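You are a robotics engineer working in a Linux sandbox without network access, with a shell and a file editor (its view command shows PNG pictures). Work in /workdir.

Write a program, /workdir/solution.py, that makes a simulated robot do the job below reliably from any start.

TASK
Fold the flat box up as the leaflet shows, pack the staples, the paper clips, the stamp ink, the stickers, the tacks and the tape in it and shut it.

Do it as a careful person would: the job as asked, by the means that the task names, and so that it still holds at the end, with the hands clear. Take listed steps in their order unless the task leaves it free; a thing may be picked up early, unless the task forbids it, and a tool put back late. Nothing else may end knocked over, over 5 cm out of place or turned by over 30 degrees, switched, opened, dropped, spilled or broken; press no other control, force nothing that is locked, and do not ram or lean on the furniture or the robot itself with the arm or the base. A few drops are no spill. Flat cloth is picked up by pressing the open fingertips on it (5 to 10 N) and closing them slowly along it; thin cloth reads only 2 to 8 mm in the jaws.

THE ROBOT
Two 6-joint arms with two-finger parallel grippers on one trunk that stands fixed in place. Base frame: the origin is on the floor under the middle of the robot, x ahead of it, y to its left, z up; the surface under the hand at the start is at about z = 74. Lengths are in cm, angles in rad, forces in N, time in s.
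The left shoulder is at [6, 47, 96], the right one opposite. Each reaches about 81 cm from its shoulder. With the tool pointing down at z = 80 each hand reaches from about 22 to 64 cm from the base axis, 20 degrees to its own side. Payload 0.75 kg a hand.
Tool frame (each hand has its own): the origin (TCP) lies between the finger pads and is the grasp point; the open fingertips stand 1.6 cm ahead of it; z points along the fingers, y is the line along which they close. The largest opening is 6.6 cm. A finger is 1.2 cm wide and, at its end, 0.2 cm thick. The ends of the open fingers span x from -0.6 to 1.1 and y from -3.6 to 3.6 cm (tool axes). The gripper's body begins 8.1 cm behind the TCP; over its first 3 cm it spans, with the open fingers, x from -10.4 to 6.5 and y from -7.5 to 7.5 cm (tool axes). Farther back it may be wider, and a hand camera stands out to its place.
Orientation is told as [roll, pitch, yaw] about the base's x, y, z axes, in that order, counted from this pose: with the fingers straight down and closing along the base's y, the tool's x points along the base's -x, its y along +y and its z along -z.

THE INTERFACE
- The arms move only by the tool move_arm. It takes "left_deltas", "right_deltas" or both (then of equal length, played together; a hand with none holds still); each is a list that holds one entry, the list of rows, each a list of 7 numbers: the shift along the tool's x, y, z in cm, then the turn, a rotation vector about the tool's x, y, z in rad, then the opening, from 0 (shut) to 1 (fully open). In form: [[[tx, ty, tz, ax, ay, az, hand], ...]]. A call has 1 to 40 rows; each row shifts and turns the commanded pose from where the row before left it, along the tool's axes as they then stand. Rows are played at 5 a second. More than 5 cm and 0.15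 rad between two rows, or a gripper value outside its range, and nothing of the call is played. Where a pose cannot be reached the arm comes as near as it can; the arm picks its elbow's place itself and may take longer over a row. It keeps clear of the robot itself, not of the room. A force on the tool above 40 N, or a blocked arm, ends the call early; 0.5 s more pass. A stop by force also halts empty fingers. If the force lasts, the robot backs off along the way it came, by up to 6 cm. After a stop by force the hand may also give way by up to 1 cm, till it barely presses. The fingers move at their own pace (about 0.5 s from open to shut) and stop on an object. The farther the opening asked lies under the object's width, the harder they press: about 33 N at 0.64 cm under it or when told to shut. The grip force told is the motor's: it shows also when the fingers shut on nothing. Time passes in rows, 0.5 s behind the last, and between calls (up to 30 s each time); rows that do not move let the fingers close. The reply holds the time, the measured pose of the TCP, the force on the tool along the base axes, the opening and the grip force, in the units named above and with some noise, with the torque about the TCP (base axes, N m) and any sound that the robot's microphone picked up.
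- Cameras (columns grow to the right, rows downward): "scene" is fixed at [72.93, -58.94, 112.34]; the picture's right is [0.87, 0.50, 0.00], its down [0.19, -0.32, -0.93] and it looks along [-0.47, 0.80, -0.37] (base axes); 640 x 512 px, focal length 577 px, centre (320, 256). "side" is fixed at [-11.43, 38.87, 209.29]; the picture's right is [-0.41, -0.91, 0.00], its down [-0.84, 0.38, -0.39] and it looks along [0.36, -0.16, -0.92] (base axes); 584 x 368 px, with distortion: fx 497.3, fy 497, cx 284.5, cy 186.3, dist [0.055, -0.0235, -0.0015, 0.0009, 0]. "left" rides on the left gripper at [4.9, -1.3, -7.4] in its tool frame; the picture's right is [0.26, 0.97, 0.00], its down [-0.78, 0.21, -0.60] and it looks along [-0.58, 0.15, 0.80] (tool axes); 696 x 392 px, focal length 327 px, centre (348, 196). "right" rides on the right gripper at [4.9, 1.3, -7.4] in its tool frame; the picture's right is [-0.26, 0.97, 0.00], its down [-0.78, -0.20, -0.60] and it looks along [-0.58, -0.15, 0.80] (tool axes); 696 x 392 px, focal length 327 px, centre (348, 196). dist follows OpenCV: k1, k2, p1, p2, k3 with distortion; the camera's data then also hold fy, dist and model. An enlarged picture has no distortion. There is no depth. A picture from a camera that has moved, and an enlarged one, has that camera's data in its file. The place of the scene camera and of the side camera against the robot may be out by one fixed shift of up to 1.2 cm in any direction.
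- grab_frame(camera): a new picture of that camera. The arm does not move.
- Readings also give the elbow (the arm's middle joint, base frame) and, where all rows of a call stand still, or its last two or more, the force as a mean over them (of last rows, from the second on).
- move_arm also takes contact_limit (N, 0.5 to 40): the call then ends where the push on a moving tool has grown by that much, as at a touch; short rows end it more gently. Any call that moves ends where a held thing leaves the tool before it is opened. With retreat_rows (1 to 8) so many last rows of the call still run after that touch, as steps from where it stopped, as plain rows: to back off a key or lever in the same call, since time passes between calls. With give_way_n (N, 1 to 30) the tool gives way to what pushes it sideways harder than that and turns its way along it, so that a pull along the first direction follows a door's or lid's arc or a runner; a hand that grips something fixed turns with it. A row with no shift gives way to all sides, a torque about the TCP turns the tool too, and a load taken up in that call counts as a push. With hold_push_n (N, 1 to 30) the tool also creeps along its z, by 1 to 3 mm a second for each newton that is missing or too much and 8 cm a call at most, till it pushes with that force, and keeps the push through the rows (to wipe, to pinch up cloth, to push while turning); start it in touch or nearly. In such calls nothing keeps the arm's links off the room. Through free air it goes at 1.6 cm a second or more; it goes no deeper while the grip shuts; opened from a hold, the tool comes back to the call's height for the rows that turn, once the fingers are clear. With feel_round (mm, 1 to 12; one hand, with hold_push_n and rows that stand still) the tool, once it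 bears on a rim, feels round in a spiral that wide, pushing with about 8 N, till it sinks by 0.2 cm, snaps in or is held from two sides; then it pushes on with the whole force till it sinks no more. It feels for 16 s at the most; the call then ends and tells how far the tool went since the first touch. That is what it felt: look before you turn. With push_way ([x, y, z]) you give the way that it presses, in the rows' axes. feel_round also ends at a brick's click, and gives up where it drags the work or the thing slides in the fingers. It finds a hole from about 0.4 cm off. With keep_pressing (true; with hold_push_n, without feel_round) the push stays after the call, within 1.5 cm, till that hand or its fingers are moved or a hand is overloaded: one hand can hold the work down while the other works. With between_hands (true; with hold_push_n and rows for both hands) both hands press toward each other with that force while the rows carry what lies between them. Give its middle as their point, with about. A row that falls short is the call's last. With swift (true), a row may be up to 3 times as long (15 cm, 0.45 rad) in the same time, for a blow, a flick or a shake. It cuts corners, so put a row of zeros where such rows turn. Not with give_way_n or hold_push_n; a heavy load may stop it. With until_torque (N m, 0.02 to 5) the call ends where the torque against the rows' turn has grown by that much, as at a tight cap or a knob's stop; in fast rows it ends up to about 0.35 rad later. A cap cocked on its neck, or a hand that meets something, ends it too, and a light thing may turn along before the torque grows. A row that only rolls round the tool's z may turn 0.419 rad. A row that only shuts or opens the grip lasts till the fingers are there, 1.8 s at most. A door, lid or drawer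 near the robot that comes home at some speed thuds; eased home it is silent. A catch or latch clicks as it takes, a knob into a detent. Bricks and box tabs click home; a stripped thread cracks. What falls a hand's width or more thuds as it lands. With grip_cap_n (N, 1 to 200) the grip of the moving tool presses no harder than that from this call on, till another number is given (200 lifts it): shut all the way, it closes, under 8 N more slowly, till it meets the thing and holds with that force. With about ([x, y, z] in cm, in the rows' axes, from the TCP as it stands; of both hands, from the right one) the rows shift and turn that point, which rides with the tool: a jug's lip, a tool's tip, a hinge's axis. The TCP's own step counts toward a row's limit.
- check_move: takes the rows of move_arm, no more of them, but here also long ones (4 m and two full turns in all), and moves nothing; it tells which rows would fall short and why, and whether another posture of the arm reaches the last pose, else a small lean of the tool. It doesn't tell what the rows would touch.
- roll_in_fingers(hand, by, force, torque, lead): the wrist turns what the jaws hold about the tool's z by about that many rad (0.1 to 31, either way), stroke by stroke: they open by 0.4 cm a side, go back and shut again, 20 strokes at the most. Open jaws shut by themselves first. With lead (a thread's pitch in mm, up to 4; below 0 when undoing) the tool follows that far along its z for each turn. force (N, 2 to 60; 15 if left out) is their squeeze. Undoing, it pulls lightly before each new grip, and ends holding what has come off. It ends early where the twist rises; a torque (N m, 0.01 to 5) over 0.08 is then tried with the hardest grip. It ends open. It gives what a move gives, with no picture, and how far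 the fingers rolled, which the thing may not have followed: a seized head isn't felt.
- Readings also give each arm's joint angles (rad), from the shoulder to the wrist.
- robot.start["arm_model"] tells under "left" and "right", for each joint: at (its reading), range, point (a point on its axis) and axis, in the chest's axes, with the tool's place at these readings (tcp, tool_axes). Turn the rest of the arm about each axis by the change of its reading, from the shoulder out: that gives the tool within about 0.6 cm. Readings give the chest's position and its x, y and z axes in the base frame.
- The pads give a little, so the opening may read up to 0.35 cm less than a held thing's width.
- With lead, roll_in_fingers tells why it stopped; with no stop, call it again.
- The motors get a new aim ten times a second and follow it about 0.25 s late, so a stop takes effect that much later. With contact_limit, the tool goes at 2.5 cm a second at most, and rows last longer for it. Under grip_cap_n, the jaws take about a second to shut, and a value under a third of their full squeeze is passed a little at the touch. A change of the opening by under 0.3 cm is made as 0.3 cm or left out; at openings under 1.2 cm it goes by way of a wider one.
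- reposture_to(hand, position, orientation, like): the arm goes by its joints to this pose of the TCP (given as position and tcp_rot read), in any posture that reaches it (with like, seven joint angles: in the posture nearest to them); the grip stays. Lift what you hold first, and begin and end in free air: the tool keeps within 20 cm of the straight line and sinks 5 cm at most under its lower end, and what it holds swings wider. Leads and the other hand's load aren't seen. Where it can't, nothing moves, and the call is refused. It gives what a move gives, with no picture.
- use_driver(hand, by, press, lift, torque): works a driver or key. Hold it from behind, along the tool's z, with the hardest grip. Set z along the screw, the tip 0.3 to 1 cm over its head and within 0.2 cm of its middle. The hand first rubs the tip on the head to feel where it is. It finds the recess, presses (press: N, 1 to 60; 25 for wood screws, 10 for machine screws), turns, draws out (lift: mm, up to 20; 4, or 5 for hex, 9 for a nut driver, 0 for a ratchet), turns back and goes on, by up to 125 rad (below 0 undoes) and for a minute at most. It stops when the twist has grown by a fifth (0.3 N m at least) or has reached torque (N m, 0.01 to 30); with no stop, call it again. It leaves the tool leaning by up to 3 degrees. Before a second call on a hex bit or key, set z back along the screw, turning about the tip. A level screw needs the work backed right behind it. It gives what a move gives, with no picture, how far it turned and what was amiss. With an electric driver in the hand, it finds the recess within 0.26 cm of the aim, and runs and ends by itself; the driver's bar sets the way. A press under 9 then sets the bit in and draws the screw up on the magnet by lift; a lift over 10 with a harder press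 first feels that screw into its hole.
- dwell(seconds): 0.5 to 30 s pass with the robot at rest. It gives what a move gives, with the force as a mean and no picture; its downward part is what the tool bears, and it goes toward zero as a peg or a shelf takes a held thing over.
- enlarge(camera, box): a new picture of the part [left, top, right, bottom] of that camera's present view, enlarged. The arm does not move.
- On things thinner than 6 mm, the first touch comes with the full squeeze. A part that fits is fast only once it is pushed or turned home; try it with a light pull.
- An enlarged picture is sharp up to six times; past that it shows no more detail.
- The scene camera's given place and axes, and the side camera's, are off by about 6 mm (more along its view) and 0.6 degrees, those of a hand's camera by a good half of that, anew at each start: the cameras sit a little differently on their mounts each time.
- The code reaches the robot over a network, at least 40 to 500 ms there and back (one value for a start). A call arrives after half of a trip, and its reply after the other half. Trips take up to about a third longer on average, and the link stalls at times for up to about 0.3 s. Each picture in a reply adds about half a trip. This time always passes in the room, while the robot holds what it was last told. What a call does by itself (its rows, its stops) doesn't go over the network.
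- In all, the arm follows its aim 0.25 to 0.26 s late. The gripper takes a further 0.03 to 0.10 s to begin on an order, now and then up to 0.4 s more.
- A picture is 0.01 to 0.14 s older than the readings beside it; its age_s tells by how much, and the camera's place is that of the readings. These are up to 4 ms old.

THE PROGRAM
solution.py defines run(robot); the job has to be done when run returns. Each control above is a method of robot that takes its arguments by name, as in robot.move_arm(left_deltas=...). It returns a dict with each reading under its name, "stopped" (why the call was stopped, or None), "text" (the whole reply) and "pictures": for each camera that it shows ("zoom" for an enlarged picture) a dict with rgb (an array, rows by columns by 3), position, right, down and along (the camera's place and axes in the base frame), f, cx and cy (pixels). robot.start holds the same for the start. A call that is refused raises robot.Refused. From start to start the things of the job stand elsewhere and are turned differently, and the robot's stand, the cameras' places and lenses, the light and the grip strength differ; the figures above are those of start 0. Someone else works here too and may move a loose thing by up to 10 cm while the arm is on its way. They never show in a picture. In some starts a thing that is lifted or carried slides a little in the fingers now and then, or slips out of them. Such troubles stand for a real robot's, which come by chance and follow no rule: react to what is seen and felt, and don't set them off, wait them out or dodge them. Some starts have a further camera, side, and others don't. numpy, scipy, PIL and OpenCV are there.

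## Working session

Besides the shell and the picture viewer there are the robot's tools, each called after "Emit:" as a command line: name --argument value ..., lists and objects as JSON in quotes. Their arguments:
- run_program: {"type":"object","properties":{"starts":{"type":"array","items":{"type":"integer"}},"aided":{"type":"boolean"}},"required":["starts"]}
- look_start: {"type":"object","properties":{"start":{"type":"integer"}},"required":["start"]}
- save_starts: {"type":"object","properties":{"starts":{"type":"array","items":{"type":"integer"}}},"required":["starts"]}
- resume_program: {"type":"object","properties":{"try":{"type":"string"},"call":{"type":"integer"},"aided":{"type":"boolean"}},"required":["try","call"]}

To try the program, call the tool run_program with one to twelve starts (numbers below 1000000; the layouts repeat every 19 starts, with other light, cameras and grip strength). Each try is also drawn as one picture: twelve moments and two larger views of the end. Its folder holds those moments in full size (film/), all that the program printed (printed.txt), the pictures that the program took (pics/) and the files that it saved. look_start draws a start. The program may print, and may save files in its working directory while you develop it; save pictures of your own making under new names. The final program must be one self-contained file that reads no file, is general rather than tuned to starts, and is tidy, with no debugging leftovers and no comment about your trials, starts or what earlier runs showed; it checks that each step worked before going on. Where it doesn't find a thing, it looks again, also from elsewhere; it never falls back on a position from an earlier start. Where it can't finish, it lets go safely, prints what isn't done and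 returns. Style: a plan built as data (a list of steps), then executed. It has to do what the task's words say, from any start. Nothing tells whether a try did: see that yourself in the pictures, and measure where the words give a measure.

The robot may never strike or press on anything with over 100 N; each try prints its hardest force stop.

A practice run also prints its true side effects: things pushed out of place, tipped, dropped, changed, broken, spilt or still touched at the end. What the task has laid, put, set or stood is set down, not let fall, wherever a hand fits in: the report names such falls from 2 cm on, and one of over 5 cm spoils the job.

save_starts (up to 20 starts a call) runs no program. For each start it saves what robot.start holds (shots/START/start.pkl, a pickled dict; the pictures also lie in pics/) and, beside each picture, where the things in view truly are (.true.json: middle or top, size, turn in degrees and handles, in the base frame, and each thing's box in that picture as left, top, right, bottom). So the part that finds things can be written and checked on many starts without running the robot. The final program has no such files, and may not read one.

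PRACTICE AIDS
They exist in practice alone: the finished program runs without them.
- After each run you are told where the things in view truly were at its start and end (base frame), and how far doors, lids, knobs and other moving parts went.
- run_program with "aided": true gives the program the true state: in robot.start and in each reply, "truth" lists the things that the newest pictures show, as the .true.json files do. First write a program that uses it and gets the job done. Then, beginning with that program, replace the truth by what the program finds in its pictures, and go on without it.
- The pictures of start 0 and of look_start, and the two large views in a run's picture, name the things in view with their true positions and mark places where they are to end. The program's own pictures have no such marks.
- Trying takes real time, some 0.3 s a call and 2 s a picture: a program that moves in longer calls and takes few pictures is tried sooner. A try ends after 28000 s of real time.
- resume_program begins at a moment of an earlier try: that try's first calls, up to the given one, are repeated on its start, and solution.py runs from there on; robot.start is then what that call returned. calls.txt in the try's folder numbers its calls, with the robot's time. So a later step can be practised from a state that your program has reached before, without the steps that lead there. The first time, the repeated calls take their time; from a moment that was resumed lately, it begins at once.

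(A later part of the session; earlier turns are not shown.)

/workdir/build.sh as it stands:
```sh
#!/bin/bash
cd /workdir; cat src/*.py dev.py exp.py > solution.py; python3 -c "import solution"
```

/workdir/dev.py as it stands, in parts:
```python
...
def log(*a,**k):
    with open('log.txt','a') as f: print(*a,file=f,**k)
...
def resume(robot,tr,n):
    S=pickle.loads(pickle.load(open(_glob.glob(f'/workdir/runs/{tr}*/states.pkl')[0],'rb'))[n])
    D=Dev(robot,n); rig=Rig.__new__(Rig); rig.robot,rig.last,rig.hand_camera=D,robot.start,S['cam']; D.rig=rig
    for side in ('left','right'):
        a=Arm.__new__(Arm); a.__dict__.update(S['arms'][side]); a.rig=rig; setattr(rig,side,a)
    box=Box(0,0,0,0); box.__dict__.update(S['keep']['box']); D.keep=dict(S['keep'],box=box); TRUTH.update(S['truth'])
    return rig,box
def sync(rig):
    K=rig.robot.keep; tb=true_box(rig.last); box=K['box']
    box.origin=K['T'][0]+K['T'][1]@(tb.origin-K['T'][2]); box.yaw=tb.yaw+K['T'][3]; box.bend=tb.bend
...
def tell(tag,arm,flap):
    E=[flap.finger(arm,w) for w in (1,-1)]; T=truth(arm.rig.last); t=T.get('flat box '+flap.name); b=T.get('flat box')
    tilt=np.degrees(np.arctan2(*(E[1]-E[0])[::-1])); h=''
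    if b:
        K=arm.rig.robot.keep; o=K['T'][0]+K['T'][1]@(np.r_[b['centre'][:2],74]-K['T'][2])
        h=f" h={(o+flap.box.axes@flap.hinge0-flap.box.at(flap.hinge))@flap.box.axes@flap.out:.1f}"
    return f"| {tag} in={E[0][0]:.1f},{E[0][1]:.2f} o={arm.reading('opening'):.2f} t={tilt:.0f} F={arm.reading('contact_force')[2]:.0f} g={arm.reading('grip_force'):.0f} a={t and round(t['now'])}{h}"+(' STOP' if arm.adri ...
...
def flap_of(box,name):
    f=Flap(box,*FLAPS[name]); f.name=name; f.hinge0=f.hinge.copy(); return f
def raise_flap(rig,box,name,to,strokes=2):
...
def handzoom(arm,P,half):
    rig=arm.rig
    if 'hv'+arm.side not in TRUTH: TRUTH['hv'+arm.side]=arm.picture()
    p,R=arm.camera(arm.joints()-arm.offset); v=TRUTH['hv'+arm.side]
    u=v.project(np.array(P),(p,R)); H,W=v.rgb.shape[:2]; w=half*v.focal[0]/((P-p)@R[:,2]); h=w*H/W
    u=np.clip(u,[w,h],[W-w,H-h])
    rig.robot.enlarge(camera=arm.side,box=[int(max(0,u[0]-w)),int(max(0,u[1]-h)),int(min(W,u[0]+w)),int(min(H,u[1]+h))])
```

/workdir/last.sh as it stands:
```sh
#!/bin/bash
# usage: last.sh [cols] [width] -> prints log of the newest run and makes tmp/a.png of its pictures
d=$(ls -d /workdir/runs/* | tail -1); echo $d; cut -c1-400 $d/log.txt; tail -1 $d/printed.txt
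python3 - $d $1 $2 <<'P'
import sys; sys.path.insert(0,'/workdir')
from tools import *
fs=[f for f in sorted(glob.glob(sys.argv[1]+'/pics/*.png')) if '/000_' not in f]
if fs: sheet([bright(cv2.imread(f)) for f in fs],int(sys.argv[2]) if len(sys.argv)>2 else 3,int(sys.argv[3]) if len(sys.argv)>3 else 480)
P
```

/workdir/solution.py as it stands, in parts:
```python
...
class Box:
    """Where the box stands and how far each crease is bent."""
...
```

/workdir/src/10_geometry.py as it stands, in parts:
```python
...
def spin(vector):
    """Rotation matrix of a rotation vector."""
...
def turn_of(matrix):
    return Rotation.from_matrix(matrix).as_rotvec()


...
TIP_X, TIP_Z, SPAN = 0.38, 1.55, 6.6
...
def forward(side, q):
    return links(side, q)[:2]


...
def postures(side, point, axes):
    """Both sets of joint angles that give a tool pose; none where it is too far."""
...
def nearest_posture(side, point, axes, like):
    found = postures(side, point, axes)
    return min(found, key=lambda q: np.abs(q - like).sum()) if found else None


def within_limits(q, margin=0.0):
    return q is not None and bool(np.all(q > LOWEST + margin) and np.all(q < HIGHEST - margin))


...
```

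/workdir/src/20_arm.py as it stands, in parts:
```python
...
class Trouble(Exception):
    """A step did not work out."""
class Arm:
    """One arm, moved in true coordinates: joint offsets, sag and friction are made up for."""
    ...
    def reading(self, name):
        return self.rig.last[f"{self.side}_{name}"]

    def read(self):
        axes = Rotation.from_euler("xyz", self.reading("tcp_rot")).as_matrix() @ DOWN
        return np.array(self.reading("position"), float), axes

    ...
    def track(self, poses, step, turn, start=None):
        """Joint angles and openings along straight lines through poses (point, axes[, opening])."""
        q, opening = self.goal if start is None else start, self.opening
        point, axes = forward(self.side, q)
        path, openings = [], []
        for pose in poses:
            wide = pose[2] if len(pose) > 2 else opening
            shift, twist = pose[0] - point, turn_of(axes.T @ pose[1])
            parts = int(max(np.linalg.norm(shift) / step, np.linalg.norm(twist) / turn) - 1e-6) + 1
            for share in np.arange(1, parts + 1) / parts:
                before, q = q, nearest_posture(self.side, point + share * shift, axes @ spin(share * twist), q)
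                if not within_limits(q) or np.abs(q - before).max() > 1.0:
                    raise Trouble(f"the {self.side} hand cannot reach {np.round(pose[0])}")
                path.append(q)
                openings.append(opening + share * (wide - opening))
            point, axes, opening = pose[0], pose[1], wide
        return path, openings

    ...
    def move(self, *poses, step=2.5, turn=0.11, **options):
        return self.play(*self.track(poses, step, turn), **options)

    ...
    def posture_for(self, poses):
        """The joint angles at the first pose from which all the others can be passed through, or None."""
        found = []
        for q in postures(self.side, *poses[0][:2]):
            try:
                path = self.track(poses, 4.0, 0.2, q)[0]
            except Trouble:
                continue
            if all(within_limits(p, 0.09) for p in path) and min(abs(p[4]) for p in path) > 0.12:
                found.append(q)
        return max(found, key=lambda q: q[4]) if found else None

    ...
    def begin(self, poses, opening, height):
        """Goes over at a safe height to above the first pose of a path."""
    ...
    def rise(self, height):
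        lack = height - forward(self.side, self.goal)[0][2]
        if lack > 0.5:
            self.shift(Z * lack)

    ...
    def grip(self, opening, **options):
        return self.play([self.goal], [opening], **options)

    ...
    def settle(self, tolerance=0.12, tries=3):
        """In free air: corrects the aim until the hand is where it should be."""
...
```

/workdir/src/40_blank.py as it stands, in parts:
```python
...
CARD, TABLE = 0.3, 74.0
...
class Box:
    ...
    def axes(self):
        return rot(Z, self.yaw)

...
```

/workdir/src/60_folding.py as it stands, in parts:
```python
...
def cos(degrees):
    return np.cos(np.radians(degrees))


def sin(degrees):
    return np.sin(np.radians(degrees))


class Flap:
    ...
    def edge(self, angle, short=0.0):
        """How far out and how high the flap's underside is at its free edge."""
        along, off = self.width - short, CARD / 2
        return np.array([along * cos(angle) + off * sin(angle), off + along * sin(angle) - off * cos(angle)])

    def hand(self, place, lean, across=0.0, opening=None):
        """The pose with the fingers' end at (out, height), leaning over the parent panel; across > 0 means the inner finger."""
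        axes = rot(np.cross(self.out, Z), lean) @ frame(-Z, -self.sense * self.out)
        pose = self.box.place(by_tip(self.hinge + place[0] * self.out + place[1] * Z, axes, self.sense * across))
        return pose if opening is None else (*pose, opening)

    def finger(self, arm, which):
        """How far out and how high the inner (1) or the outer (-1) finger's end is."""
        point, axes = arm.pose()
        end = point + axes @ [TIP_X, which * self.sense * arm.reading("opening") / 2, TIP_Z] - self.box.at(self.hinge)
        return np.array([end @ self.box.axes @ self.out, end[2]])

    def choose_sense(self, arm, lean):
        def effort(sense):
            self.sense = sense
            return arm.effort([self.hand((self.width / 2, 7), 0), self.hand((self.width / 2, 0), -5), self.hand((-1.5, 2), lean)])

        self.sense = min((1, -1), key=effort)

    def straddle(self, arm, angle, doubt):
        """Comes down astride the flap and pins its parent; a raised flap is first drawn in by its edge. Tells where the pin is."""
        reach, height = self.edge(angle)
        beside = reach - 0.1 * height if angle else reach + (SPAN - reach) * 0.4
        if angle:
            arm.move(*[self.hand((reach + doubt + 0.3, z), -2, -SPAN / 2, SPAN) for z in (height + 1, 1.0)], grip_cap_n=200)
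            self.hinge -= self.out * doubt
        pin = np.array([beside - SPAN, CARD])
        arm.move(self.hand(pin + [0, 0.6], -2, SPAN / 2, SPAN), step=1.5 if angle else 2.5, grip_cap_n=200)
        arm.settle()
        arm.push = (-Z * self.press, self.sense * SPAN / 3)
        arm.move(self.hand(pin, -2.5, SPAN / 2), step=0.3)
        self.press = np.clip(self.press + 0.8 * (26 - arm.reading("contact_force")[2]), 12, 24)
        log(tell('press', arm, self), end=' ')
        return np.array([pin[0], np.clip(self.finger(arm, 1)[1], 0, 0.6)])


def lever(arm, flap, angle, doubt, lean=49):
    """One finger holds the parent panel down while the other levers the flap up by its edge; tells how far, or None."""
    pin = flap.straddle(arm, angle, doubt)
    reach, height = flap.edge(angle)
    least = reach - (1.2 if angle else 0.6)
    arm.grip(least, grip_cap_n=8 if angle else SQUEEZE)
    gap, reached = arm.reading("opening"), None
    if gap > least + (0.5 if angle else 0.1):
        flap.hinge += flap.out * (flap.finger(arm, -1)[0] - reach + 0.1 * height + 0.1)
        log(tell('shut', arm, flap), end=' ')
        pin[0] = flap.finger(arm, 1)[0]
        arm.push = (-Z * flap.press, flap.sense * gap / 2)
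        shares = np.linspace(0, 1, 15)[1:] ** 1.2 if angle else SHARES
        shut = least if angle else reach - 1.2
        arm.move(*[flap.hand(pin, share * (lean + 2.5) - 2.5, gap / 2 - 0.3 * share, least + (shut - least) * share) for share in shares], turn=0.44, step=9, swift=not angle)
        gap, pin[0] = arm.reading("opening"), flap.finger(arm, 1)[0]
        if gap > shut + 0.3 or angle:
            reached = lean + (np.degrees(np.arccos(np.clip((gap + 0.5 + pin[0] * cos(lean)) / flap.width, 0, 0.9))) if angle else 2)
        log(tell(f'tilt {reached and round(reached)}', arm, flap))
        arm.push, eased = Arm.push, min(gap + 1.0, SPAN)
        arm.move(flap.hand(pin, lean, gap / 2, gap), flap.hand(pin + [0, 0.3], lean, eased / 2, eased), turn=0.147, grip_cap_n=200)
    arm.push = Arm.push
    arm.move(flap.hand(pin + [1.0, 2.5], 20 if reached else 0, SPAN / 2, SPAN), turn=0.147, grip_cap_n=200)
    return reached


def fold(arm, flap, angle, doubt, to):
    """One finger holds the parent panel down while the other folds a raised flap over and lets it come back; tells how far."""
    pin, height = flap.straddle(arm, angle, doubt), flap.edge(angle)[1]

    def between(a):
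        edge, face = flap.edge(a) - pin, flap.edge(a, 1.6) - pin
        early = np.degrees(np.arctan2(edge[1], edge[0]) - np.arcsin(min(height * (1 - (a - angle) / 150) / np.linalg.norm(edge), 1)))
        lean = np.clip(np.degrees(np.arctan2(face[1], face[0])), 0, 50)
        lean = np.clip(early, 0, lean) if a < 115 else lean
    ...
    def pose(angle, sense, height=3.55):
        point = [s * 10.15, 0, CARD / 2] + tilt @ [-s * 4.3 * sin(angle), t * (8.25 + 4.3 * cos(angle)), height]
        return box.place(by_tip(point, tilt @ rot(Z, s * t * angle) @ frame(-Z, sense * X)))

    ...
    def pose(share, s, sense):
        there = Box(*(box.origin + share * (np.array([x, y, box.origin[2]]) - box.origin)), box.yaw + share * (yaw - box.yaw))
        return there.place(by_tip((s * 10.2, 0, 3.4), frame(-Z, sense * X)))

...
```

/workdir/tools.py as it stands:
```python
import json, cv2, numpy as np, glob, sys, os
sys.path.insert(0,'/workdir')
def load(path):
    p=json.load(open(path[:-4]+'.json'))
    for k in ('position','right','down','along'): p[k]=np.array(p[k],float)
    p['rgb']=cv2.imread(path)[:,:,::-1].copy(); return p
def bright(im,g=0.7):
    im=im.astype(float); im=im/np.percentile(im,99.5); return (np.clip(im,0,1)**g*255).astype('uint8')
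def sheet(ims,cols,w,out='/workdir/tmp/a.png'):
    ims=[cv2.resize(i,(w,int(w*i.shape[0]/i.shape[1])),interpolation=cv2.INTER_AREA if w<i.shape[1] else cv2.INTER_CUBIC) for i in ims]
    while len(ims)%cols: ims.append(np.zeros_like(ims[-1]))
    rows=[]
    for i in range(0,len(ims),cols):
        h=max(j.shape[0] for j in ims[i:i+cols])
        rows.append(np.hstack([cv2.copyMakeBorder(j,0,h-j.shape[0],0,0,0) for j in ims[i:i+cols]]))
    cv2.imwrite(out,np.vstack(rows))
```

```bash
cd /workdir && ./last.sh 4 400
```

```text
/workdir/runs/054_start11
inner wall -2.5 | press in=-0.9,0.35 o=6.07 t=-3 F=22 g=0 a=0 h=0.0 t=-3.0 | shut in=-0.6,0.31 o=5.81 t=-3 F=20 g=6 a=0 h=0.1 t=-2.9 | 10 in=-0.5,0.36 o=5.66 t=10 F=9 g=6 a=7 h=0.1 t=9.9 | dw in=-0.4,0.37 o=5.66 t=10 F=10 g=6 a=7 h=0.1 t=10.0 
inner wall -4 | press in=-0.9,0.51 o=6.10 t=-4 F=20 g=0 a=1 h=0.0 t=-4.2 | shut in=0.1,0.39 o=5.11 t=-3 F=17 g=0 a=1 h=0.0 t=-3.4 | 10 in=0.0,0.38 o=5.07 t=10 F=8 g=0 a=1 h=-0.1 t=9.5 | dw in=0.1,0.42 o=5.07 t=10 F=8 g=0 a=1 h=-0.1 t=9.9 
inner wall -5.5 | press in=-0.7,0.67 o=6.07 t=-6 F=22 g=0 a=1 h=0.0 t=-5.8 | shut in=0.3,0.56 o=5.11 t=-5 F=19 g=0 a=1 h=0.0 t=-5.0 | 10 in=0.2,0.41 o=5.07 t=10 F=9 g=0 a=1 h=0.0 t=9.7 | dw in=0.2,0.35 o=5.07 t=10 F=9 g=0 a=1 h=0.0 t=9.8 
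lid flap -2.5 | press in=-0.8,0.47 o=5.51 t=-3 F=23 g=0 a=0 h=0.0 t=-2.8 | shut in=-0.6,0.43 o=5.25 t=-3 F=25 g=5 a=0 h=0.2 t=-2.8 | 10 in=-0.6,0.46 o=5.18 t=10 F=14 g=8 a=15 h=0.2 t=9.6 | dw in=-0.6,0.53 o=5.14 t=10 F=13 g=7 a=15 h=0.2 t=9.8 
lid flap -4 | press in=-0.6,0.55 o=5.44 t=-4 F=27 g=0 a=0 h=0.0 t=-3.9 | shut in=0.3,0.50 o=4.48 t=-4 F=25 g=0 a=0 h=0.0 t=-3.7 | 10 in=0.3,0.49 o=4.44 t=10 F=14 g=0 a=0 h=0.0 t=10.0 | dw in=0.3,0.46 o=4.44 t=10 F=12 g=0 a=0 h=0.0 t=10.1 
lid flap -5.5 | press in=-0.7,0.70 o=5.37 t=-5 F=28 g=0 a=0 h=0.0 t=-5.4 | shut in=0.3,0.55 o=4.40 t=-5 F=27 g=0 a=0 h=0.0 t=-5.1 | 10 in=0.2,0.48 o=4.40 t=10 F=16 g=0 a=0 h=0.0 t=9.6 | dw in=0.2,0.45 o=4.40 t=10 F=15 g=0 a=0 h=0.0 t=9.8 
```

View /workdir/tmp/a.png

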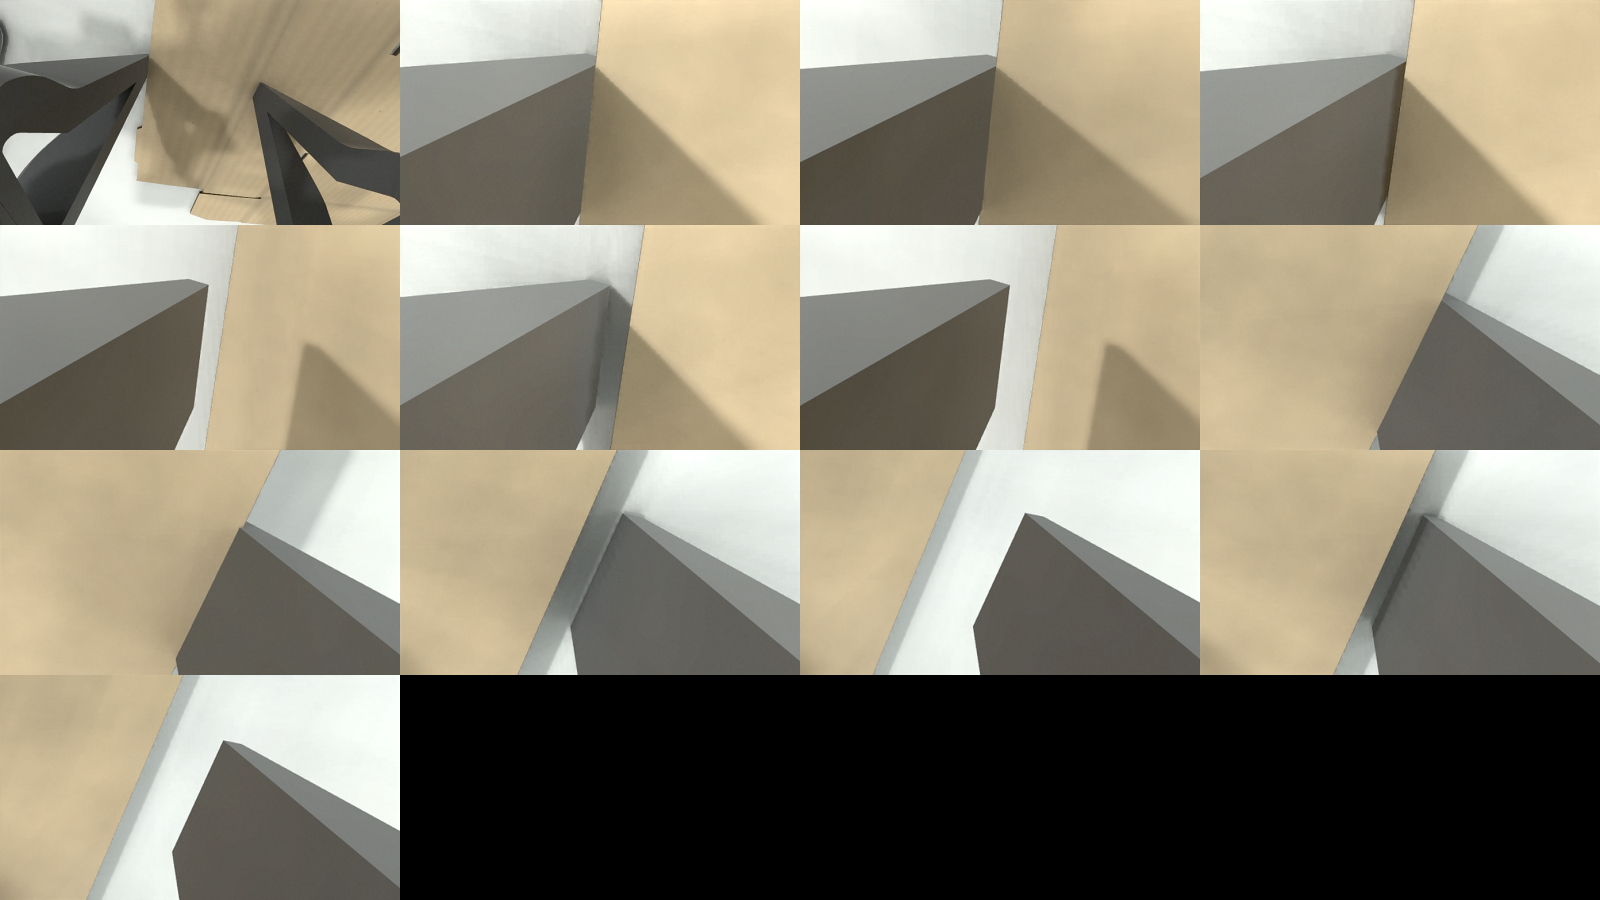

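```bash
cd /workdir && cat > exp.py <<'P'
def run(robot):
  rig,box=resume(robot,'048',61); arm=L=rig.left; sync(rig); tilt=-2.5
  for name in ('inner wall','lid flap','right side'):
    sync(rig)
    flap=f=flap_of(box,name); f.choose_sense(L,49)
    L.begin([f.hand((f.width/2,2),0)],SPAN,box.origin[2]+8)
    wide=f.width+1.0; pin=np.array([-0.7,CARD])
    L.move(f.hand(pin+[0,0.8],tilt,wide/2,wide)); L.settle()
    L.push=(-Z*16,0.0)
    L.move(f.hand(pin,tilt,wide/2),step=0.3)
    def shot():
        p,R=L.pose(); P=p+R@[TIP_X,-f.sense*L.reading('opening')/2,TIP_Z]
        handzoom(L,P,1.5)
    def T(tag):
        log(tell(tag,arm,f),np.round(arm.reading('contact_force')@box.axes@f.out))
    log(name,tilt,end=' '); T('press')
    arm.grip(f.width-1.0,grip_cap_n=9); gap=arm.reading('opening'); pin[0]=f.finger(arm,1)[0]
    T('shut'); shot()
    arm.push = (-Z * 18, flap.sense * gap / 2)
    for t in (10,20,30,40,49):
        arm.move(f.hand(pin,t,gap/2-0.3*t/49),turn=0.05); T(t)
        if t<40: shot()
    arm.push=Arm.push
    arm.move(f.hand(pin+[0,0.3],49,SPAN/2,SPAN),f.hand(pin+[1,2.5],20,SPAN/2,SPAN),grip_cap_n=200)
    L.rise(box.origin[2]+8)
P
./build.sh
```

```text
(no output)
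```

Emit:
resume_program --try "048_start11" --call 61 --aided true

```text
start 11: the program ran to its end; ended at 207 s after 52 calls; force stops 0; side effects: none; picture: runs/055_start11/film.png
truly, at the start (base frame, cm): flat box middle [42.7, 23.6, 74.1], turned -3.0 degrees; staples middle [33.3, -20.1, 75.3], turned -22.0 degrees; flat box inside top [42.7, 23.8, 74.3], turned -3.0 degrees; paper clips middle [41.3, -23.9, 75.4], turned -29.0 degrees; stamp ink middle [36.6, -13.1, 75.7], turned -23.0 degrees; stickers middle [44.6, -16.8, 75.3], turned -27.0 degrees; tacks middle [39.9, -6.0, 75.4], turned -20.0 degrees; tape middle [47.9, -9.7, 75.3], turned -28.0 degrees; grey goods tray middle [40.6, -14.9, 74.6], turned -25.0 degrees; flat box left front ear middle [29.3, 13.0, 74.1], turned to -0.0 degrees (shut 90.0, open 0.0); flat box inner wall middle [41.8, 6.4, 74.1], turned to -0.0 degrees (shut 90.0, open 0.0); flat box wall top middle [41.9, 9.3, 74.1], turned to -0.0 degrees (shut 90.0, open 0.0); flat box front wall middle [42.1, 12.3, 74.1], turned to -0.0 degrees (shut 90.0, open 0.0); flat box left side middle [29.9, 24.3, 74.1], turned to 0.0 degrees (shut 90.0, open 0.0); flat box right front ear middle [54.9, 11.7, 74.1], turned to -0.0 degrees (shut 90.0, open 0.0); flat box left back ear middle [30.5, 35.5, 74.1], turned to 0.0 degrees (shut 90.0, open 0.0)
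truly, at the end (base frame, cm): flat box middle [38.3, 27.1, 74.2], turned -4.0 degrees; staples middle [33.3, -20.1, 75.3], turned -22.0 degrees; flat box inside top [38.3, 27.3, 74.3], turned -4.0 degrees; paper clips middle [41.3, -23.9, 75.4], turned -29.0 degrees; stamp ink middle [36.6, -13.1, 75.7], turned -23.0 degrees; stickers middle [44.6, -16.8, 75.3], turned -27.0 degrees; tacks middle [39.9, -6.0, 75.4], turned -20.0 degrees; tape middle [47.9, -9.7, 75.3], turned -28.0 degrees; flat box right side middle [51.1, 26.3, 74.5], turned to 6.8 degrees (shut 90.0, open 0.0); flat box right front ear middle [50.4, 15.1, 74.5], turned to 0.2 degrees (shut 90.0, open 0.0); flat box right back ear middle [51.8, 37.6, 74.5], turned to 0.1 degrees (shut 90.0, open 0.0); flat box front wall middle [37.6, 15.8, 74.2], turned to -0.2 degrees (shut 90.0, open 0.0); flat box back wall middle [39.1, 38.5, 74.2], turned to 0.1 degrees (shut 90.0, open 0.0); flat box leaflet middle [70.3, 33.3, 87.3], turned -93.0 degrees; flat box wall top middle [37.4, 12.9, 74.2], turned to 0.8 degrees (shut 90.0, open 0.0); flat box inner wall middle [37.2, 10.1, 75.0], turned to 18.0 degrees (shut 90.0, open 0.0)
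truly, parts that move: flat box left front ear turns from 90 (shut) to 0 (open) degrees: -0 at the start, -0.2 to -0 on the way, -0.2 at the end; flat box inner wall turns from 90 (shut) to 0 (open) degrees: -0 at the start, -0 to 44.5 on the way, 18 at the end; flat box wall top turns from 90 (shut) to 0 (open) degrees: -0 at the start, -0 to 14.1 on the way, 0.8 at the end; flat box front wall turns from 90 (shut) to 0 (open) degrees: -0 at the start, -0.2 to 0.3 on the way, -0.2 at the end; flat box left side turns from 90 (shut) to 0 (open) degrees: 0 at the start, 0 to 74.3 on the way, 73.9 at the end; flat box right front ear turns from 90 (shut) to 0 (open) degrees: -0 at the start, -0 to 0.3 on the way, 0.2 at the end; flat box left back ear turns from 90 (shut) to 0 (open) degrees: 0 at the start, -0.2 to 0 on the way, -0.2 at the end; flat box back wall turns from 90 (shut) to 0 (open) degrees: -0 at the start, -0 to 0.1 on the way, 0.1 at the end
```

```bash
cd /workdir && sed -i "s#if '/000_' not in f\]#if '/000_' not in f][int(sys.argv[4]) if len(sys.argv)>4 else 0:]#; s#python3 - \$d \$1 \$2#python3 - \$d \$1 \$2 \$3#" last.sh; ./last.sh 4 320 1
```

```text
/workdir/runs/055_start11
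inner wall -2.5 | press in=-0.9,0.35 o=6.07 t=-3 F=22 g=0 a=0 h=0.0 -4.0
| shut in=-0.6,0.31 o=5.81 t=-3 F=20 g=6 a=0 h=0.1 -3.0
| 10 in=-0.5,0.39 o=5.66 t=10 F=9 g=6 a=7 h=0.1 5.0
| 20 in=-0.5,0.42 o=5.48 t=20 F=10 g=9 a=12 h=-0.1 5.0
| 30 in=-0.5,0.47 o=5.37 t=29 F=11 g=6 a=20 h=-0.2 5.0
| 40 in=-0.5,0.51 o=5.25 t=39 F=21 g=6 a=32 h=-0.2 3.0
| 49 in=-0.6,0.47 o=5.14 t=48 F=22 g=8 a=44 h=-0.2 1.0
lid flap -2.5 | press in=-0.7,0.44 o=5.44 t=-3 F=26 g=0 a=0 h=0.0 -3.0
| shut in=-0.4,0.46 o=5.07 t=-3 F=25 g=8 a=0 h=0.3 -1.0
| 10 in=-0.4,0.47 o=5.03 t=10 F=15 g=6 a=15 h=0.3 0.0
| 20 in=-0.2,0.49 o=3.37 t=20 F=19 g=0 a=0 h=0.4 -2.0
| 30 in=-0.3,0.56 o=3.48 t=30 F=19 g=0 a=0 h=0.4 -1.0
| 40 in=-0.3,0.56 o=3.40 t=40 F=21 g=0 a=0 h=0.4 -2.0
| 49 in=-0.3,0.53 o=3.40 t=48 F=18 g=0 a=0 h=0.4 0.0
right side -2.5 | press in=-0.9,0.53 o=6.47 t=-3 F=20 g=0 a=0 h=0.0 -7.0
| shut in=-0.5,0.40 o=5.96 t=-3 F=21 g=7 a=0 h=0.1 0.0
| 10 in=-0.7,0.53 o=5.88 t=10 F=10 g=8 a=14 h=-0.1 6.0
| 20 in=-0.7,0.53 o=5.81 t=20 F=11 g=6 a=25 h=-0.2 6.0
| 30 in=-0.6,0.53 o=4.40 t=29 F=11 g=0 a=7 h=-0.1 3.0
| 40 in=-0.6,0.62 o=4.37 t=39 F=11 g=0 a=7 h=-0.1 2.0
| 49 in=-0.6,0.65 o=4.25 t=48 F=19 g=0 a=7 h=-0.1 -2.0
```

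View /workdir/tmp/a.png

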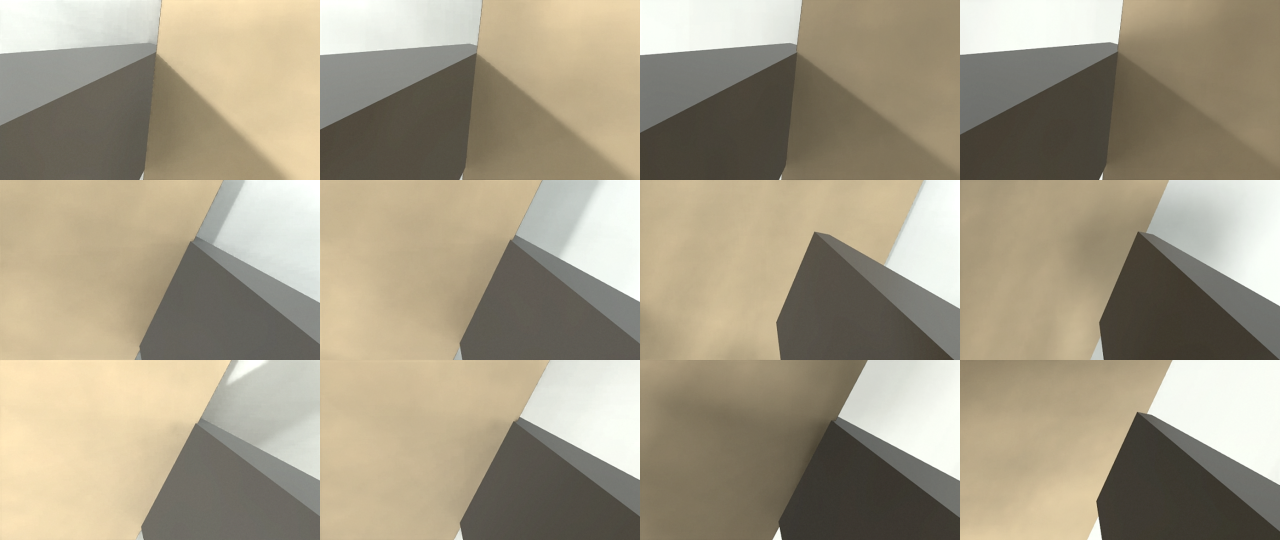

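```bash
cd /workdir && python3 - <<'P'
s=open('src/60_folding.py').read()
old=s[s.index('def lever('):s.index('def fold(')]
new='''def lever(arm, flap, angle, doubt, lean=49):
    """One finger holds the parent panel down while the other levers the flap up by its edge; tells how far, or None."""
    pin = flap.straddle(arm, angle, doubt)
    reach, height = flap.edge(angle)
    least = reach - 1.2
    arm.grip(least, grip_cap_n=8 if angle else SQUEEZE)
    gap, reached = arm.reading("opening"), None
    if gap > least + 0.5:
        flap.hinge += flap.out * (flap.finger(arm, -1)[0] - reach + 0.1 * height + 0.1)
        log(tell('shut', arm, flap), end=' ')
        pin[0] = flap.finger(arm, 1)[0]
        arm.push = (-Z * (flap.press + 2) - flap.box.axes @ flap.out * (0 if angle else INWARD), flap.sense * gap / 2)
        shares = np.r_[0, np.linspace(0, 1, 15)[1:] ** 1.3]
        arm.move(*[flap.hand(pin, share * (lean + 2.5) - 2.5, gap / 2 - 0.3 * share) for share in shares], turn=0.147)
        gap, moved = arm.reading("opening"), flap.finger(arm, 1)[0] - pin[0]
        if not angle:
            flap.hinge += flap.out * moved
        else:
            pin[0] += moved
        if gap > least + 0.3 or angle:
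            reached = lean + np.degrees(np.arccos(np.clip((gap + 0.5 + pin[0] * cos(lean)) / flap.width, 0, 0.9)) if angle else np.arcsin(-pin[0] * sin(lean) / flap.width))
        log(tell(f'tilt {reached and round(reached)}', arm, flap))
        arm.push, eased = Arm.push, min(gap + 1.0, SPAN)
        arm.move(flap.hand(pin, lean, gap / 2, gap), flap.hand(pin + [0, 0.3], lean, eased / 2, eased), turn=0.147, grip_cap_n=200)
    arm.push = Arm.push
    arm.move(flap.hand(pin + [1.0, 2.5], 20 if reached else 0, SPAN / 2, SPAN), turn=0.147, grip_cap_n=200)
    return reached


'''
s=s.replace(old,new)
s=s.replace("""        beside = reach - 0.1 * height if angle else reach + (SPAN - reach) * 0.4
""","""        wide = SPAN if angle else min(SPAN, reach + 1.3)
        beside = reach - 0.1 * height if angle else reach + (wide - reach) * 0.4
""").replace("""        pin = np.array([beside - SPAN, CARD])
        arm.move(self.hand(pin + [0, 0.6], -2, SPAN / 2, SPAN),""","""        pin = np.array([beside - wide, CARD])
        arm.move(self.hand(pin + [0, 0.6], -2, wide / 2, wide),""").replace("""        arm.push = (-Z * self.press, self.sense * SPAN / 3)
        arm.move(self.hand(pin, -2.5, SPAN / 2), step=0.3)""","""        arm.push = (-Z * self.press, self.sense * wide / 4)
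        arm.move(self.hand(pin, -2.3, wide / 2), step=0.3)""")
open('src/60_folding.py','w').write(s)
P
cat > exp.py <<'P'
SQUEEZE=10; INWARD=7
def run(robot):
    rig,box=resume(robot,'048',61); L=rig.left; sync(rig)
    for name in ('inner wall','right side','lid flap','right lid wing'):
        try: raise_flap(rig,box,name,0,1)
        except Trouble as e: log(name,e)
P
./build.sh
```

```text
(no output)
```

Emit:
resume_program --try "048_start11" --call 61 --aided true

```text
start 11: the program ran to its end; ended at 243 s after 55 calls; force stops 1, the hardest at 41 N; side effects: flat box lid is still touched; picture: runs/056_start11/film.png
truly, at the start (base frame, cm): flat box middle [42.7, 23.6, 74.1], turned -3.0 degrees; staples middle [33.3, -20.1, 75.3], turned -22.0 degrees; flat box inside top [42.7, 23.8, 74.3], turned -3.0 degrees; paper clips middle [41.3, -23.9, 75.4], turned -29.0 degrees; stamp ink middle [36.6, -13.1, 75.7], turned -23.0 degrees; stickers middle [44.6, -16.8, 75.3], turned -27.0 degrees; tacks middle [39.9, -6.0, 75.4], turned -20.0 degrees; tape middle [47.9, -9.7, 75.3], turned -28.0 degrees; grey goods tray middle [40.6, -14.9, 74.6], turned -25.0 degrees; flat box left front ear middle [29.3, 13.0, 74.1], turned to -0.0 degrees (shut 90.0, open 0.0); flat box inner wall middle [41.8, 6.4, 74.1], turned to -0.0 degrees (shut 90.0, open 0.0); flat box wall top middle [41.9, 9.3, 74.1], turned to -0.0 degrees (shut 90.0, open 0.0); flat box front wall middle [42.1, 12.3, 74.1], turned to -0.0 degrees (shut 90.0, open 0.0); flat box left side middle [29.9, 24.3, 74.1], turned to 0.0 degrees (shut 90.0, open 0.0); flat box right front ear middle [54.9, 11.7, 74.1], turned to -0.0 degrees (shut 90.0, open 0.0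); flat box left back ear middle [30.5, 35.5, 74.1], turned to 0.0 degrees (shut 90.0, open 0.0)
truly, at the end (base frame, cm): flat box middle [35.5, 27.4, 74.2], turned -8.0 degrees; staples middle [33.3, -20.1, 75.3], turned -22.0 degrees; flat box inside top [35.5, 27.6, 74.3], turned -8.0 degrees; paper clips middle [41.3, -23.9, 75.4], turned -29.0 degrees; stamp ink middle [36.6, -13.1, 75.7], turned -23.0 degrees; stickers middle [44.6, -16.8, 75.3], turned -27.0 degrees; tacks middle [39.9, -6.0, 75.4], turned -20.0 degrees; tape middle [47.9, -9.7, 75.3], turned -28.0 degrees; flat box right lid wing middle [50.2, 48.0, 74.5], turned to 8.9 degrees (shut 90.0, open 0.0); flat box lid middle [38.6, 49.3, 74.1], turned to 0.1 degrees (shut 90.0, open 0.0); flat box right back ear middle [49.7, 36.8, 74.7], turned to 0.3 degrees (shut 90.0, open 0.0); flat box lid flap middle [40.0, 59.4, 75.0], turned to 22.9 degrees (shut 90.0, open 0.0); flat box back wall middle [37.1, 38.6, 74.2], turned to -0.1 degrees (shut 90.0, open 0.0); flat box left lid wing middle [27.0, 51.3, 74.2], turned to 0.4 degrees (shut 90.0, open 0.0); flat box right side middle [48.2, 25.6, 74.6], turned to 10.6 degrees (shut 90.0, open 0.0); flat box left back ear middle [26.3, 40.0, 76.7], turned to -0.2 degrees (shut 90.0, open 0.0)
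truly, parts that move: flat box left front ear turns from 90 (shut) to 0 (open) degrees: -0 at the start, -0.2 to -0 on the way, -0.2 at the end; flat box inner wall turns from 90 (shut) to 0 (open) degrees: -0 at the start, -0.1 to 41 on the way, 15.9 at the end; flat box wall top turns from 90 (shut) to 0 (open) degrees: -0 at the start, -0 to 13.1 on the way, 3.1 at the end; flat box front wall turns from 90 (shut) to 0 (open) degrees: -0 at the start, -0.2 to 0.5 on the way, -0 at the end; flat box left side turns from 90 (shut) to 0 (open) degrees: 0 at the start, 0 to 74.3 on the way, 73.3 at the end; flat box right front ear turns from 90 (shut) to 0 (open) degrees: -0 at the start, -0 to 0.3 on the way, 0.2 at the end; flat box left back ear turns from 90 (shut) to 0 (open) degrees: 0 at the start, -0.2 to 0 on the way, -0.2 at the end; flat box back wall turns from 90 (shut) to 0 (open) degrees: -0 at the start, -0.1 to 0.3 on the way, -0.1 at the end
```

```bash
cd /workdir && ./last.sh 4 400
```

```text
/workdir/runs/056_start11
| press in=-0.7,0.40 o=6.59 t=-2 F=19 g=1 a=0 h=0.0 | shut in=-0.7,0.35 o=5.77 t=-3 F=21 g=10 a=0 h=-0.1 | tilt 55 in=-0.7,0.49 o=5.22 t=48 F=27 g=9 a=41 h=-0.4
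#72 == inner wall t=145 l tip=[ -0.05 -17.22   6.56] miss=[-0.1  0.   0. ] F=[ 0  0 -2] o=6.51/0 box=38.8,27.4,0,0 IW=16 WT=3 LS=74
| press in=-0.7,0.40 o=6.51 t=-2 F=20 g=0 a=0 h=-0.1 | shut in=-0.7,0.40 o=5.96 t=-3 F=22 g=8 a=0 h=-0.0 | tilt None in=-0.7,0.59 o=3.96 t=48 F=24 g=0 a=10 h=-0.5
FAILED
#82 == right side t=169 l tip=[13.42  0.06  6.3 ] miss=[-0.   0.1 -0.1] F=[-1  0  0] o=6.59/0 box=38.1,27.8,-2,0 RS=10
| press in=-0.7,0.43 o=6.59 t=-2 F=15 g=0 a=10 h=0.0 | shut in=-0.6,0.47 o=5.88 t=-2 F=16 g=8 a=10 h=0.0 right side the left hand cannot reach [49. 28. 77.]
| press in=-0.7,0.70 o=5.77 t=-2 F=11 g=0 a=0 h=1.1 STOP FAILED
#96 == lid flap t=202 l tip=[ 0.43 34.21  7.54] miss=[0.4 0.2 1.1] F=[ 0 -1 -2] o=6.59/0 box=36.9,28.5,-7,0 
| press in=-0.8,0.49 o=5.85 t=-2 F=24 g=0 a=0 h=-0.1 | shut in=-0.8,0.44 o=5.18 t=-3 F=25 g=9 a=0 h=-0.0 | tilt 56 in=-0.8,0.63 o=4.14 t=48 F=23 g=8 a=51 h=-0.7
#108 == lid flap t=223 l tip=[-0.07 33.55  6.65] miss=[-0.1  0.1  0.1] F=[-1  0  0] o=6.59/0 box=36.3,27.2,-8,0 FLAP=23
| press in=-1.1,0.51 o=5.85 t=-2 F=20 g=1 a=0 h=0.0 | shut in=-1.2,0.55 o=5.66 t=-2 F=20 g=8 a=0 h=-0.3 | tilt None in=-1.2,0.59 o=3.44 t=28 F=16 g=0 a=9 h=-0.3 STOP
right lid wing the left hand cannot reach [47. 49. 77.]
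```

```bash
cd /workdir && python3 - <<'P'
s=open('src/10_geometry.py').read()
s=s.replace('''def within_limits(''','''def eased_posture(side, point, axes, like):
    """The posture next to the one before; where the wrist is nearly straight, the hand leans aside rather than whirl."""
    q = nearest_posture(side, point, axes, like)
    if q is None or abs(q[3] - like[3]) < 0.12 or min(abs(q[4]), abs(like[4])) > 0.5:
        return q
    roll = like[3] + np.clip(q[3] - like[3], -0.12, 0.12)

    def misfit(x):
        there, turned = forward(side, np.insert(x, 3, roll))
        return np.r_[there - point + (turned - axes)[:, 2] * TIP_Z, turn_of(axes.T @ turned) * [30, 2, 10]]

    return np.insert(least_squares(misfit, np.delete(like, 3), method="lm", xtol=1e-4).x, 3, roll)


def within_limits(''')
open('src/10_geometry.py','w').write(s)
s=open('src/20_arm.py').read()
s=s.replace("before, q = q, nearest_posture(self.side, point + share","before, q = q, eased_posture(self.side, point + share")
s=s.replace("if all(within_limits(p, 0.09) for p in path) and min(abs(p[4]) for p in path) > 0.12:","if all(within_limits(p, 0.09) for p in path):")
open('src/20_arm.py','w').write(s)
P
./build.sh; cat > tmp/t1.py <<'P'
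import sys; sys.path.insert(0,'/workdir')
from solution import *
class A(Arm):
    def __init__(s): s.side='left'; s.opening=6
for by,name in ((24,'right side'),(32,'right side'),(24,'right lid wing'),(28,'right lid wing'),(16,'right lid wing')):
    box=Box(39.5,by,74,0); f=flap_of(box,name); a=A()
    for sense in (1,):
        f.sense=sense; pin=np.array([-0.7,.3])
        poses=[f.hand(pin,s*51.5-2.5,3) for s in np.r_[0,np.linspace(0,1,15)[1:]**1.3]]
        a.goal=postures('left',*poses[0])[0]
        t=time.time(); path,_=a.track(poses,2.5,0.147); t=time.time()-t
        print(by,name,round(t,2),'q4',np.round([q[3] for q in path],1),'q5',np.round([q[4] for q in path],1),'\n err',np.round([np.degrees(turn_of(p[1].T@forward('left',q)[1]))[1] for p,q in zip(poses,path)]))
P
python3 tmp/t1.py
```

```text
24 right side 0.03 q4 [ 0.   0.  -0.  -0.  -0.1 -0.1 -0.2 -0.3 -0.4 -0.5 -0.7 -0.5 -0.4 -0.3 -0.2] q5 [ 1.1  1.   1.   0.9  0.8  0.7  0.6  0.6  0.5  0.3  0.1 -0.1 -0.3 -0.4 -0.6] 
 err [ 0.  0.  0. -0. -0.  0. -0. -0.  1.  4. 11. 19. 23. 24. 25.]
32 right side 0.03 q4 [ 0.   0.  -0.  -0.  -0.1 -0.1 -0.2 -0.3 -0.4 -0.5 -0.6 -0.5 -0.4 -0.3 -0.1] q5 [ 1.   0.9  0.9  0.8  0.7  0.6  0.5  0.5  0.4  0.2  0.  -0.1 -0.3 -0.4 -0.6] 
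 err [-0. -0. -0.  0.  0. -0.  0. -0.  1.  3.  8. 13. 16. 17. 17.]
24 right lid wing 0.01 q4 [-0.  -0.   0.   0.   0.   0.   0.   0.   0.   0.  -0.1 -0.1 -0.  -0.  -0. ] q5 [ 0.9  0.9  0.8  0.7  0.6  0.5  0.5  0.3  0.2  0.1 -0.  -0.1 -0.3 -0.4 -0.6] 
 err [-0. -0.  0.  0.  0. -0. -0.  0.  0.  0. -0.  0.  0.  0. -0.]
28 right lid wing 0.02 q4 [-0.  -0.   0.   0.   0.   0.   0.1  0.1  0.2  0.3  0.4  0.3  0.2  0.1 -0.1] q5 [ 0.9  0.9  0.8  0.7  0.6  0.6  0.5  0.4  0.2  0.1 -0.  -0.1 -0.3 -0.4 -0.6] 
 err [ 0. -0. -0. -0.  0.  0. -0.  0.  0. -1. -3. -5. -6. -5. -3.]
16 right lid wing 0.03 q4 [ 0.   0.  -0.  -0.  -0.  -0.1 -0.1 -0.2 -0.3 -0.4 -0.5 -0.4 -0.3 -0.2 -0. ] q5 [ 0.9  0.9  0.8  0.7  0.7  0.6  0.5  0.4  0.3  0.2  0.  -0.1 -0.3 -0.4 -0.6] 
 err [ 0.  0.  0.  0. -0. -0.  0. -0.  0.  2.  5.  8.  9.  9.  8.]
```

```bash
cd /workdir && python3 - <<'P'
s=open('src/10_geometry.py').read()
s=s.replace("abs(q[3] - like[3]) < 0.12 or min(abs(q[4]), abs(like[4])) > 0.5:","abs(q[3] - like[3]) < 0.16 or min(abs(q[4]), abs(like[4])) > 0.4:").replace("-0.12, 0.12)","-0.16, 0.16)")
open('src/10_geometry.py','w').write(s)
s=open('src/20_arm.py').read()
old=s[s.index("            for share in np.arange(1, parts + 1) / parts:"):s.index("            point, axes, opening = pose[0]")]
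new='''            share = 0.0
            while share < 1 - 1e-6:
                stride = min(1 / parts, 1 - share)
                ahead = nearest_posture(self.side, point + (share + stride) * shift, axes @ spin((share + stride) * twist), q)
                if ahead is not None and abs(ahead[3] - q[3]) > 0.2:
                    stride = min(stride, max(0.15 / abs(ahead[3] - q[3]), 0.02 / (np.linalg.norm(twist) / parts + 0.02)) / parts)
                share += stride
                before, q = q, eased_posture(self.side, point + share * shift, axes @ spin(share * twist), q)
                if not within_limits(q) or np.abs(q - before).max() > 1.0:
                    raise Trouble(f"the {self.side} hand cannot reach {np.round(pose[0])}")
                path.append(q)
                openings.append(opening + share * (wide - opening))
'''
s=s.replace(old,new)
open('src/20_arm.py','w').write(s)
P
./build.sh; sed -i "s/for p,q in zip(poses,path)/for p,q in zip([poses[-1]]*99,path)/; s/np.degrees(turn_of(p\[1\].T@forward('left',q)\[1\]))\[1\]/np.degrees(forward('left',q)[1][2,0])/" tmp/t1.py; python3 tmp/t1.py
```

```text
Traceback (most recent call last):
  File "/workdir/tmp/t1.py", line 11, in <module>
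    t=time.time(); path,_=a.track(poses,2.5,0.147); t=time.time()-t
                          ~~~~~~~^^^^^^^^^^^^^^^^^
  File "/workdir/solution.py", line 209, in track
    raise Trouble(f"the {self.side} hand cannot reach {np.round(pose[0])}")
solution.Trouble: the left hand cannot reach [51. 24. 77.]
```

```bash
cd /workdir && cat > tmp/t2.py <<'P'
import sys; sys.path.insert(0,'/workdir')
from solution import *
for by,name in ((24,'right side'),(32,'right side'),(28,'right lid wing')):
    box=Box(39.5,by,74,0); f=flap_of(box,name); f.sense=1; pin=np.array([-0.7,.3])
    for t in (0,15,25,30,35,42,49): print(t,postures('left',*f.hand(pin,t,3)))
P
python3 tmp/t2.py
```

```text
0 [array([ 0.46,  0.82,  1.33, -0.  ,  1.  ,  2.03]), array([ 0.46,  0.82,  1.33,  3.14, -1.  , -1.11])]
15 [array([ 0.51,  0.68,  1.61, -0.21,  0.64,  2.24]), array([ 0.51,  0.68,  1.61,  2.93, -0.64, -0.9 ])]
25 [array([ 0.55,  0.62,  1.76, -0.55,  0.44,  2.59]), array([ 0.55,  0.62,  1.76,  2.59, -0.44, -0.55])]
30 [array([ 0.58,  0.61,  1.83, -0.84,  0.37,  2.89]), array([ 0.58,  0.61,  1.83,  2.3 , -0.37, -0.25])]
35 [array([ 0.6 ,  0.6 ,  1.89, -1.21,  0.35, -3.01]), array([ 0.6 ,  0.6 ,  1.89,  1.93, -0.35,  0.13])]
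42 [array([ 0.63,  0.6 ,  1.97, -1.69,  0.41, -2.52]), array([ 0.63,  0.6 ,  1.97,  1.45, -0.41,  0.63])]
49 [array([ 0.67,  0.61,  2.03, -1.99,  0.54, -2.19]), array([ 0.67,  0.61,  2.03,  1.15, -0.54,  0.95])]
0 [array([ 0.31,  0.73,  1.5 , -0.  ,  0.91,  1.88]), array([ 0.31,  0.73,  1.5 ,  3.14, -0.91, -1.26])]
15 [array([ 0.35,  0.6 ,  1.77, -0.17,  0.53,  2.06]), array([ 0.35,  0.6 ,  1.77,  2.97, -0.53, -1.08])]
25 [array([ 0.38,  0.55,  1.92, -0.55,  0.31,  2.44]), array([ 0.38,  0.55,  1.92,  2.6 , -0.31, -0.7 ])]
30 [array([ 0.4 ,  0.53,  1.99, -0.99,  0.23,  2.9 ]), array([ 0.4 ,  0.53,  1.99,  2.15, -0.23, -0.24])]
35 [array([ 0.42,  0.52,  2.06, -1.6 ,  0.23, -2.76]), array([ 0.42,  0.52,  2.06,  1.54, -0.23,  0.38])]
42 [array([ 0.44,  0.53,  2.14, -2.17,  0.35, -2.18]), array([ 0.44,  0.53,  2.14,  0.98, -0.35,  0.96])]
49 [array([ 0.47,  0.55,  2.2 , -2.4 ,  0.53, -1.92]), array([ 0.47,  0.55,  2.2 ,  0.74, -0.53,  1.22])]
0 [array([-0.1 ,  0.67,  1.63, -0.  ,  0.84,  1.47]), array([-0.1 ,  0.67,  1.63,  3.14, -0.84, -1.67])]
15 [array([-0.11,  0.54,  1.89,  0.07,  0.45,  1.41]), array([-0.11,  0.54,  1.89, -3.08, -0.45, -1.74])]
25 [array([-0.12,  0.49,  2.05,  0.29,  0.18,  1.18]), array([-0.12,  0.49,  2.05, -2.85, -0.18, -1.96])]
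30 [array([-0.13,  0.47,  2.12,  1.14,  0.07,  0.33]), array([-0.13,  0.47,  2.12, -2.01, -0.07, -2.82])]
35 [array([-0.13,  0.46,  2.19,  2.56,  0.14, -1.11]), array([-0.13,  0.46,  2.19, -0.58, -0.14,  2.04])]
42 [array([-0.14,  0.47,  2.27,  2.85,  0.34, -1.41]), array([-0.14,  0.47,  2.27, -0.29, -0.34,  1.74])]
49 [array([-0.15,  0.5 ,  2.34,  2.92,  0.56, -1.49]), array([-0.15,  0.5 ,  2.34, -0.22, -0.56,  1.66])]
```

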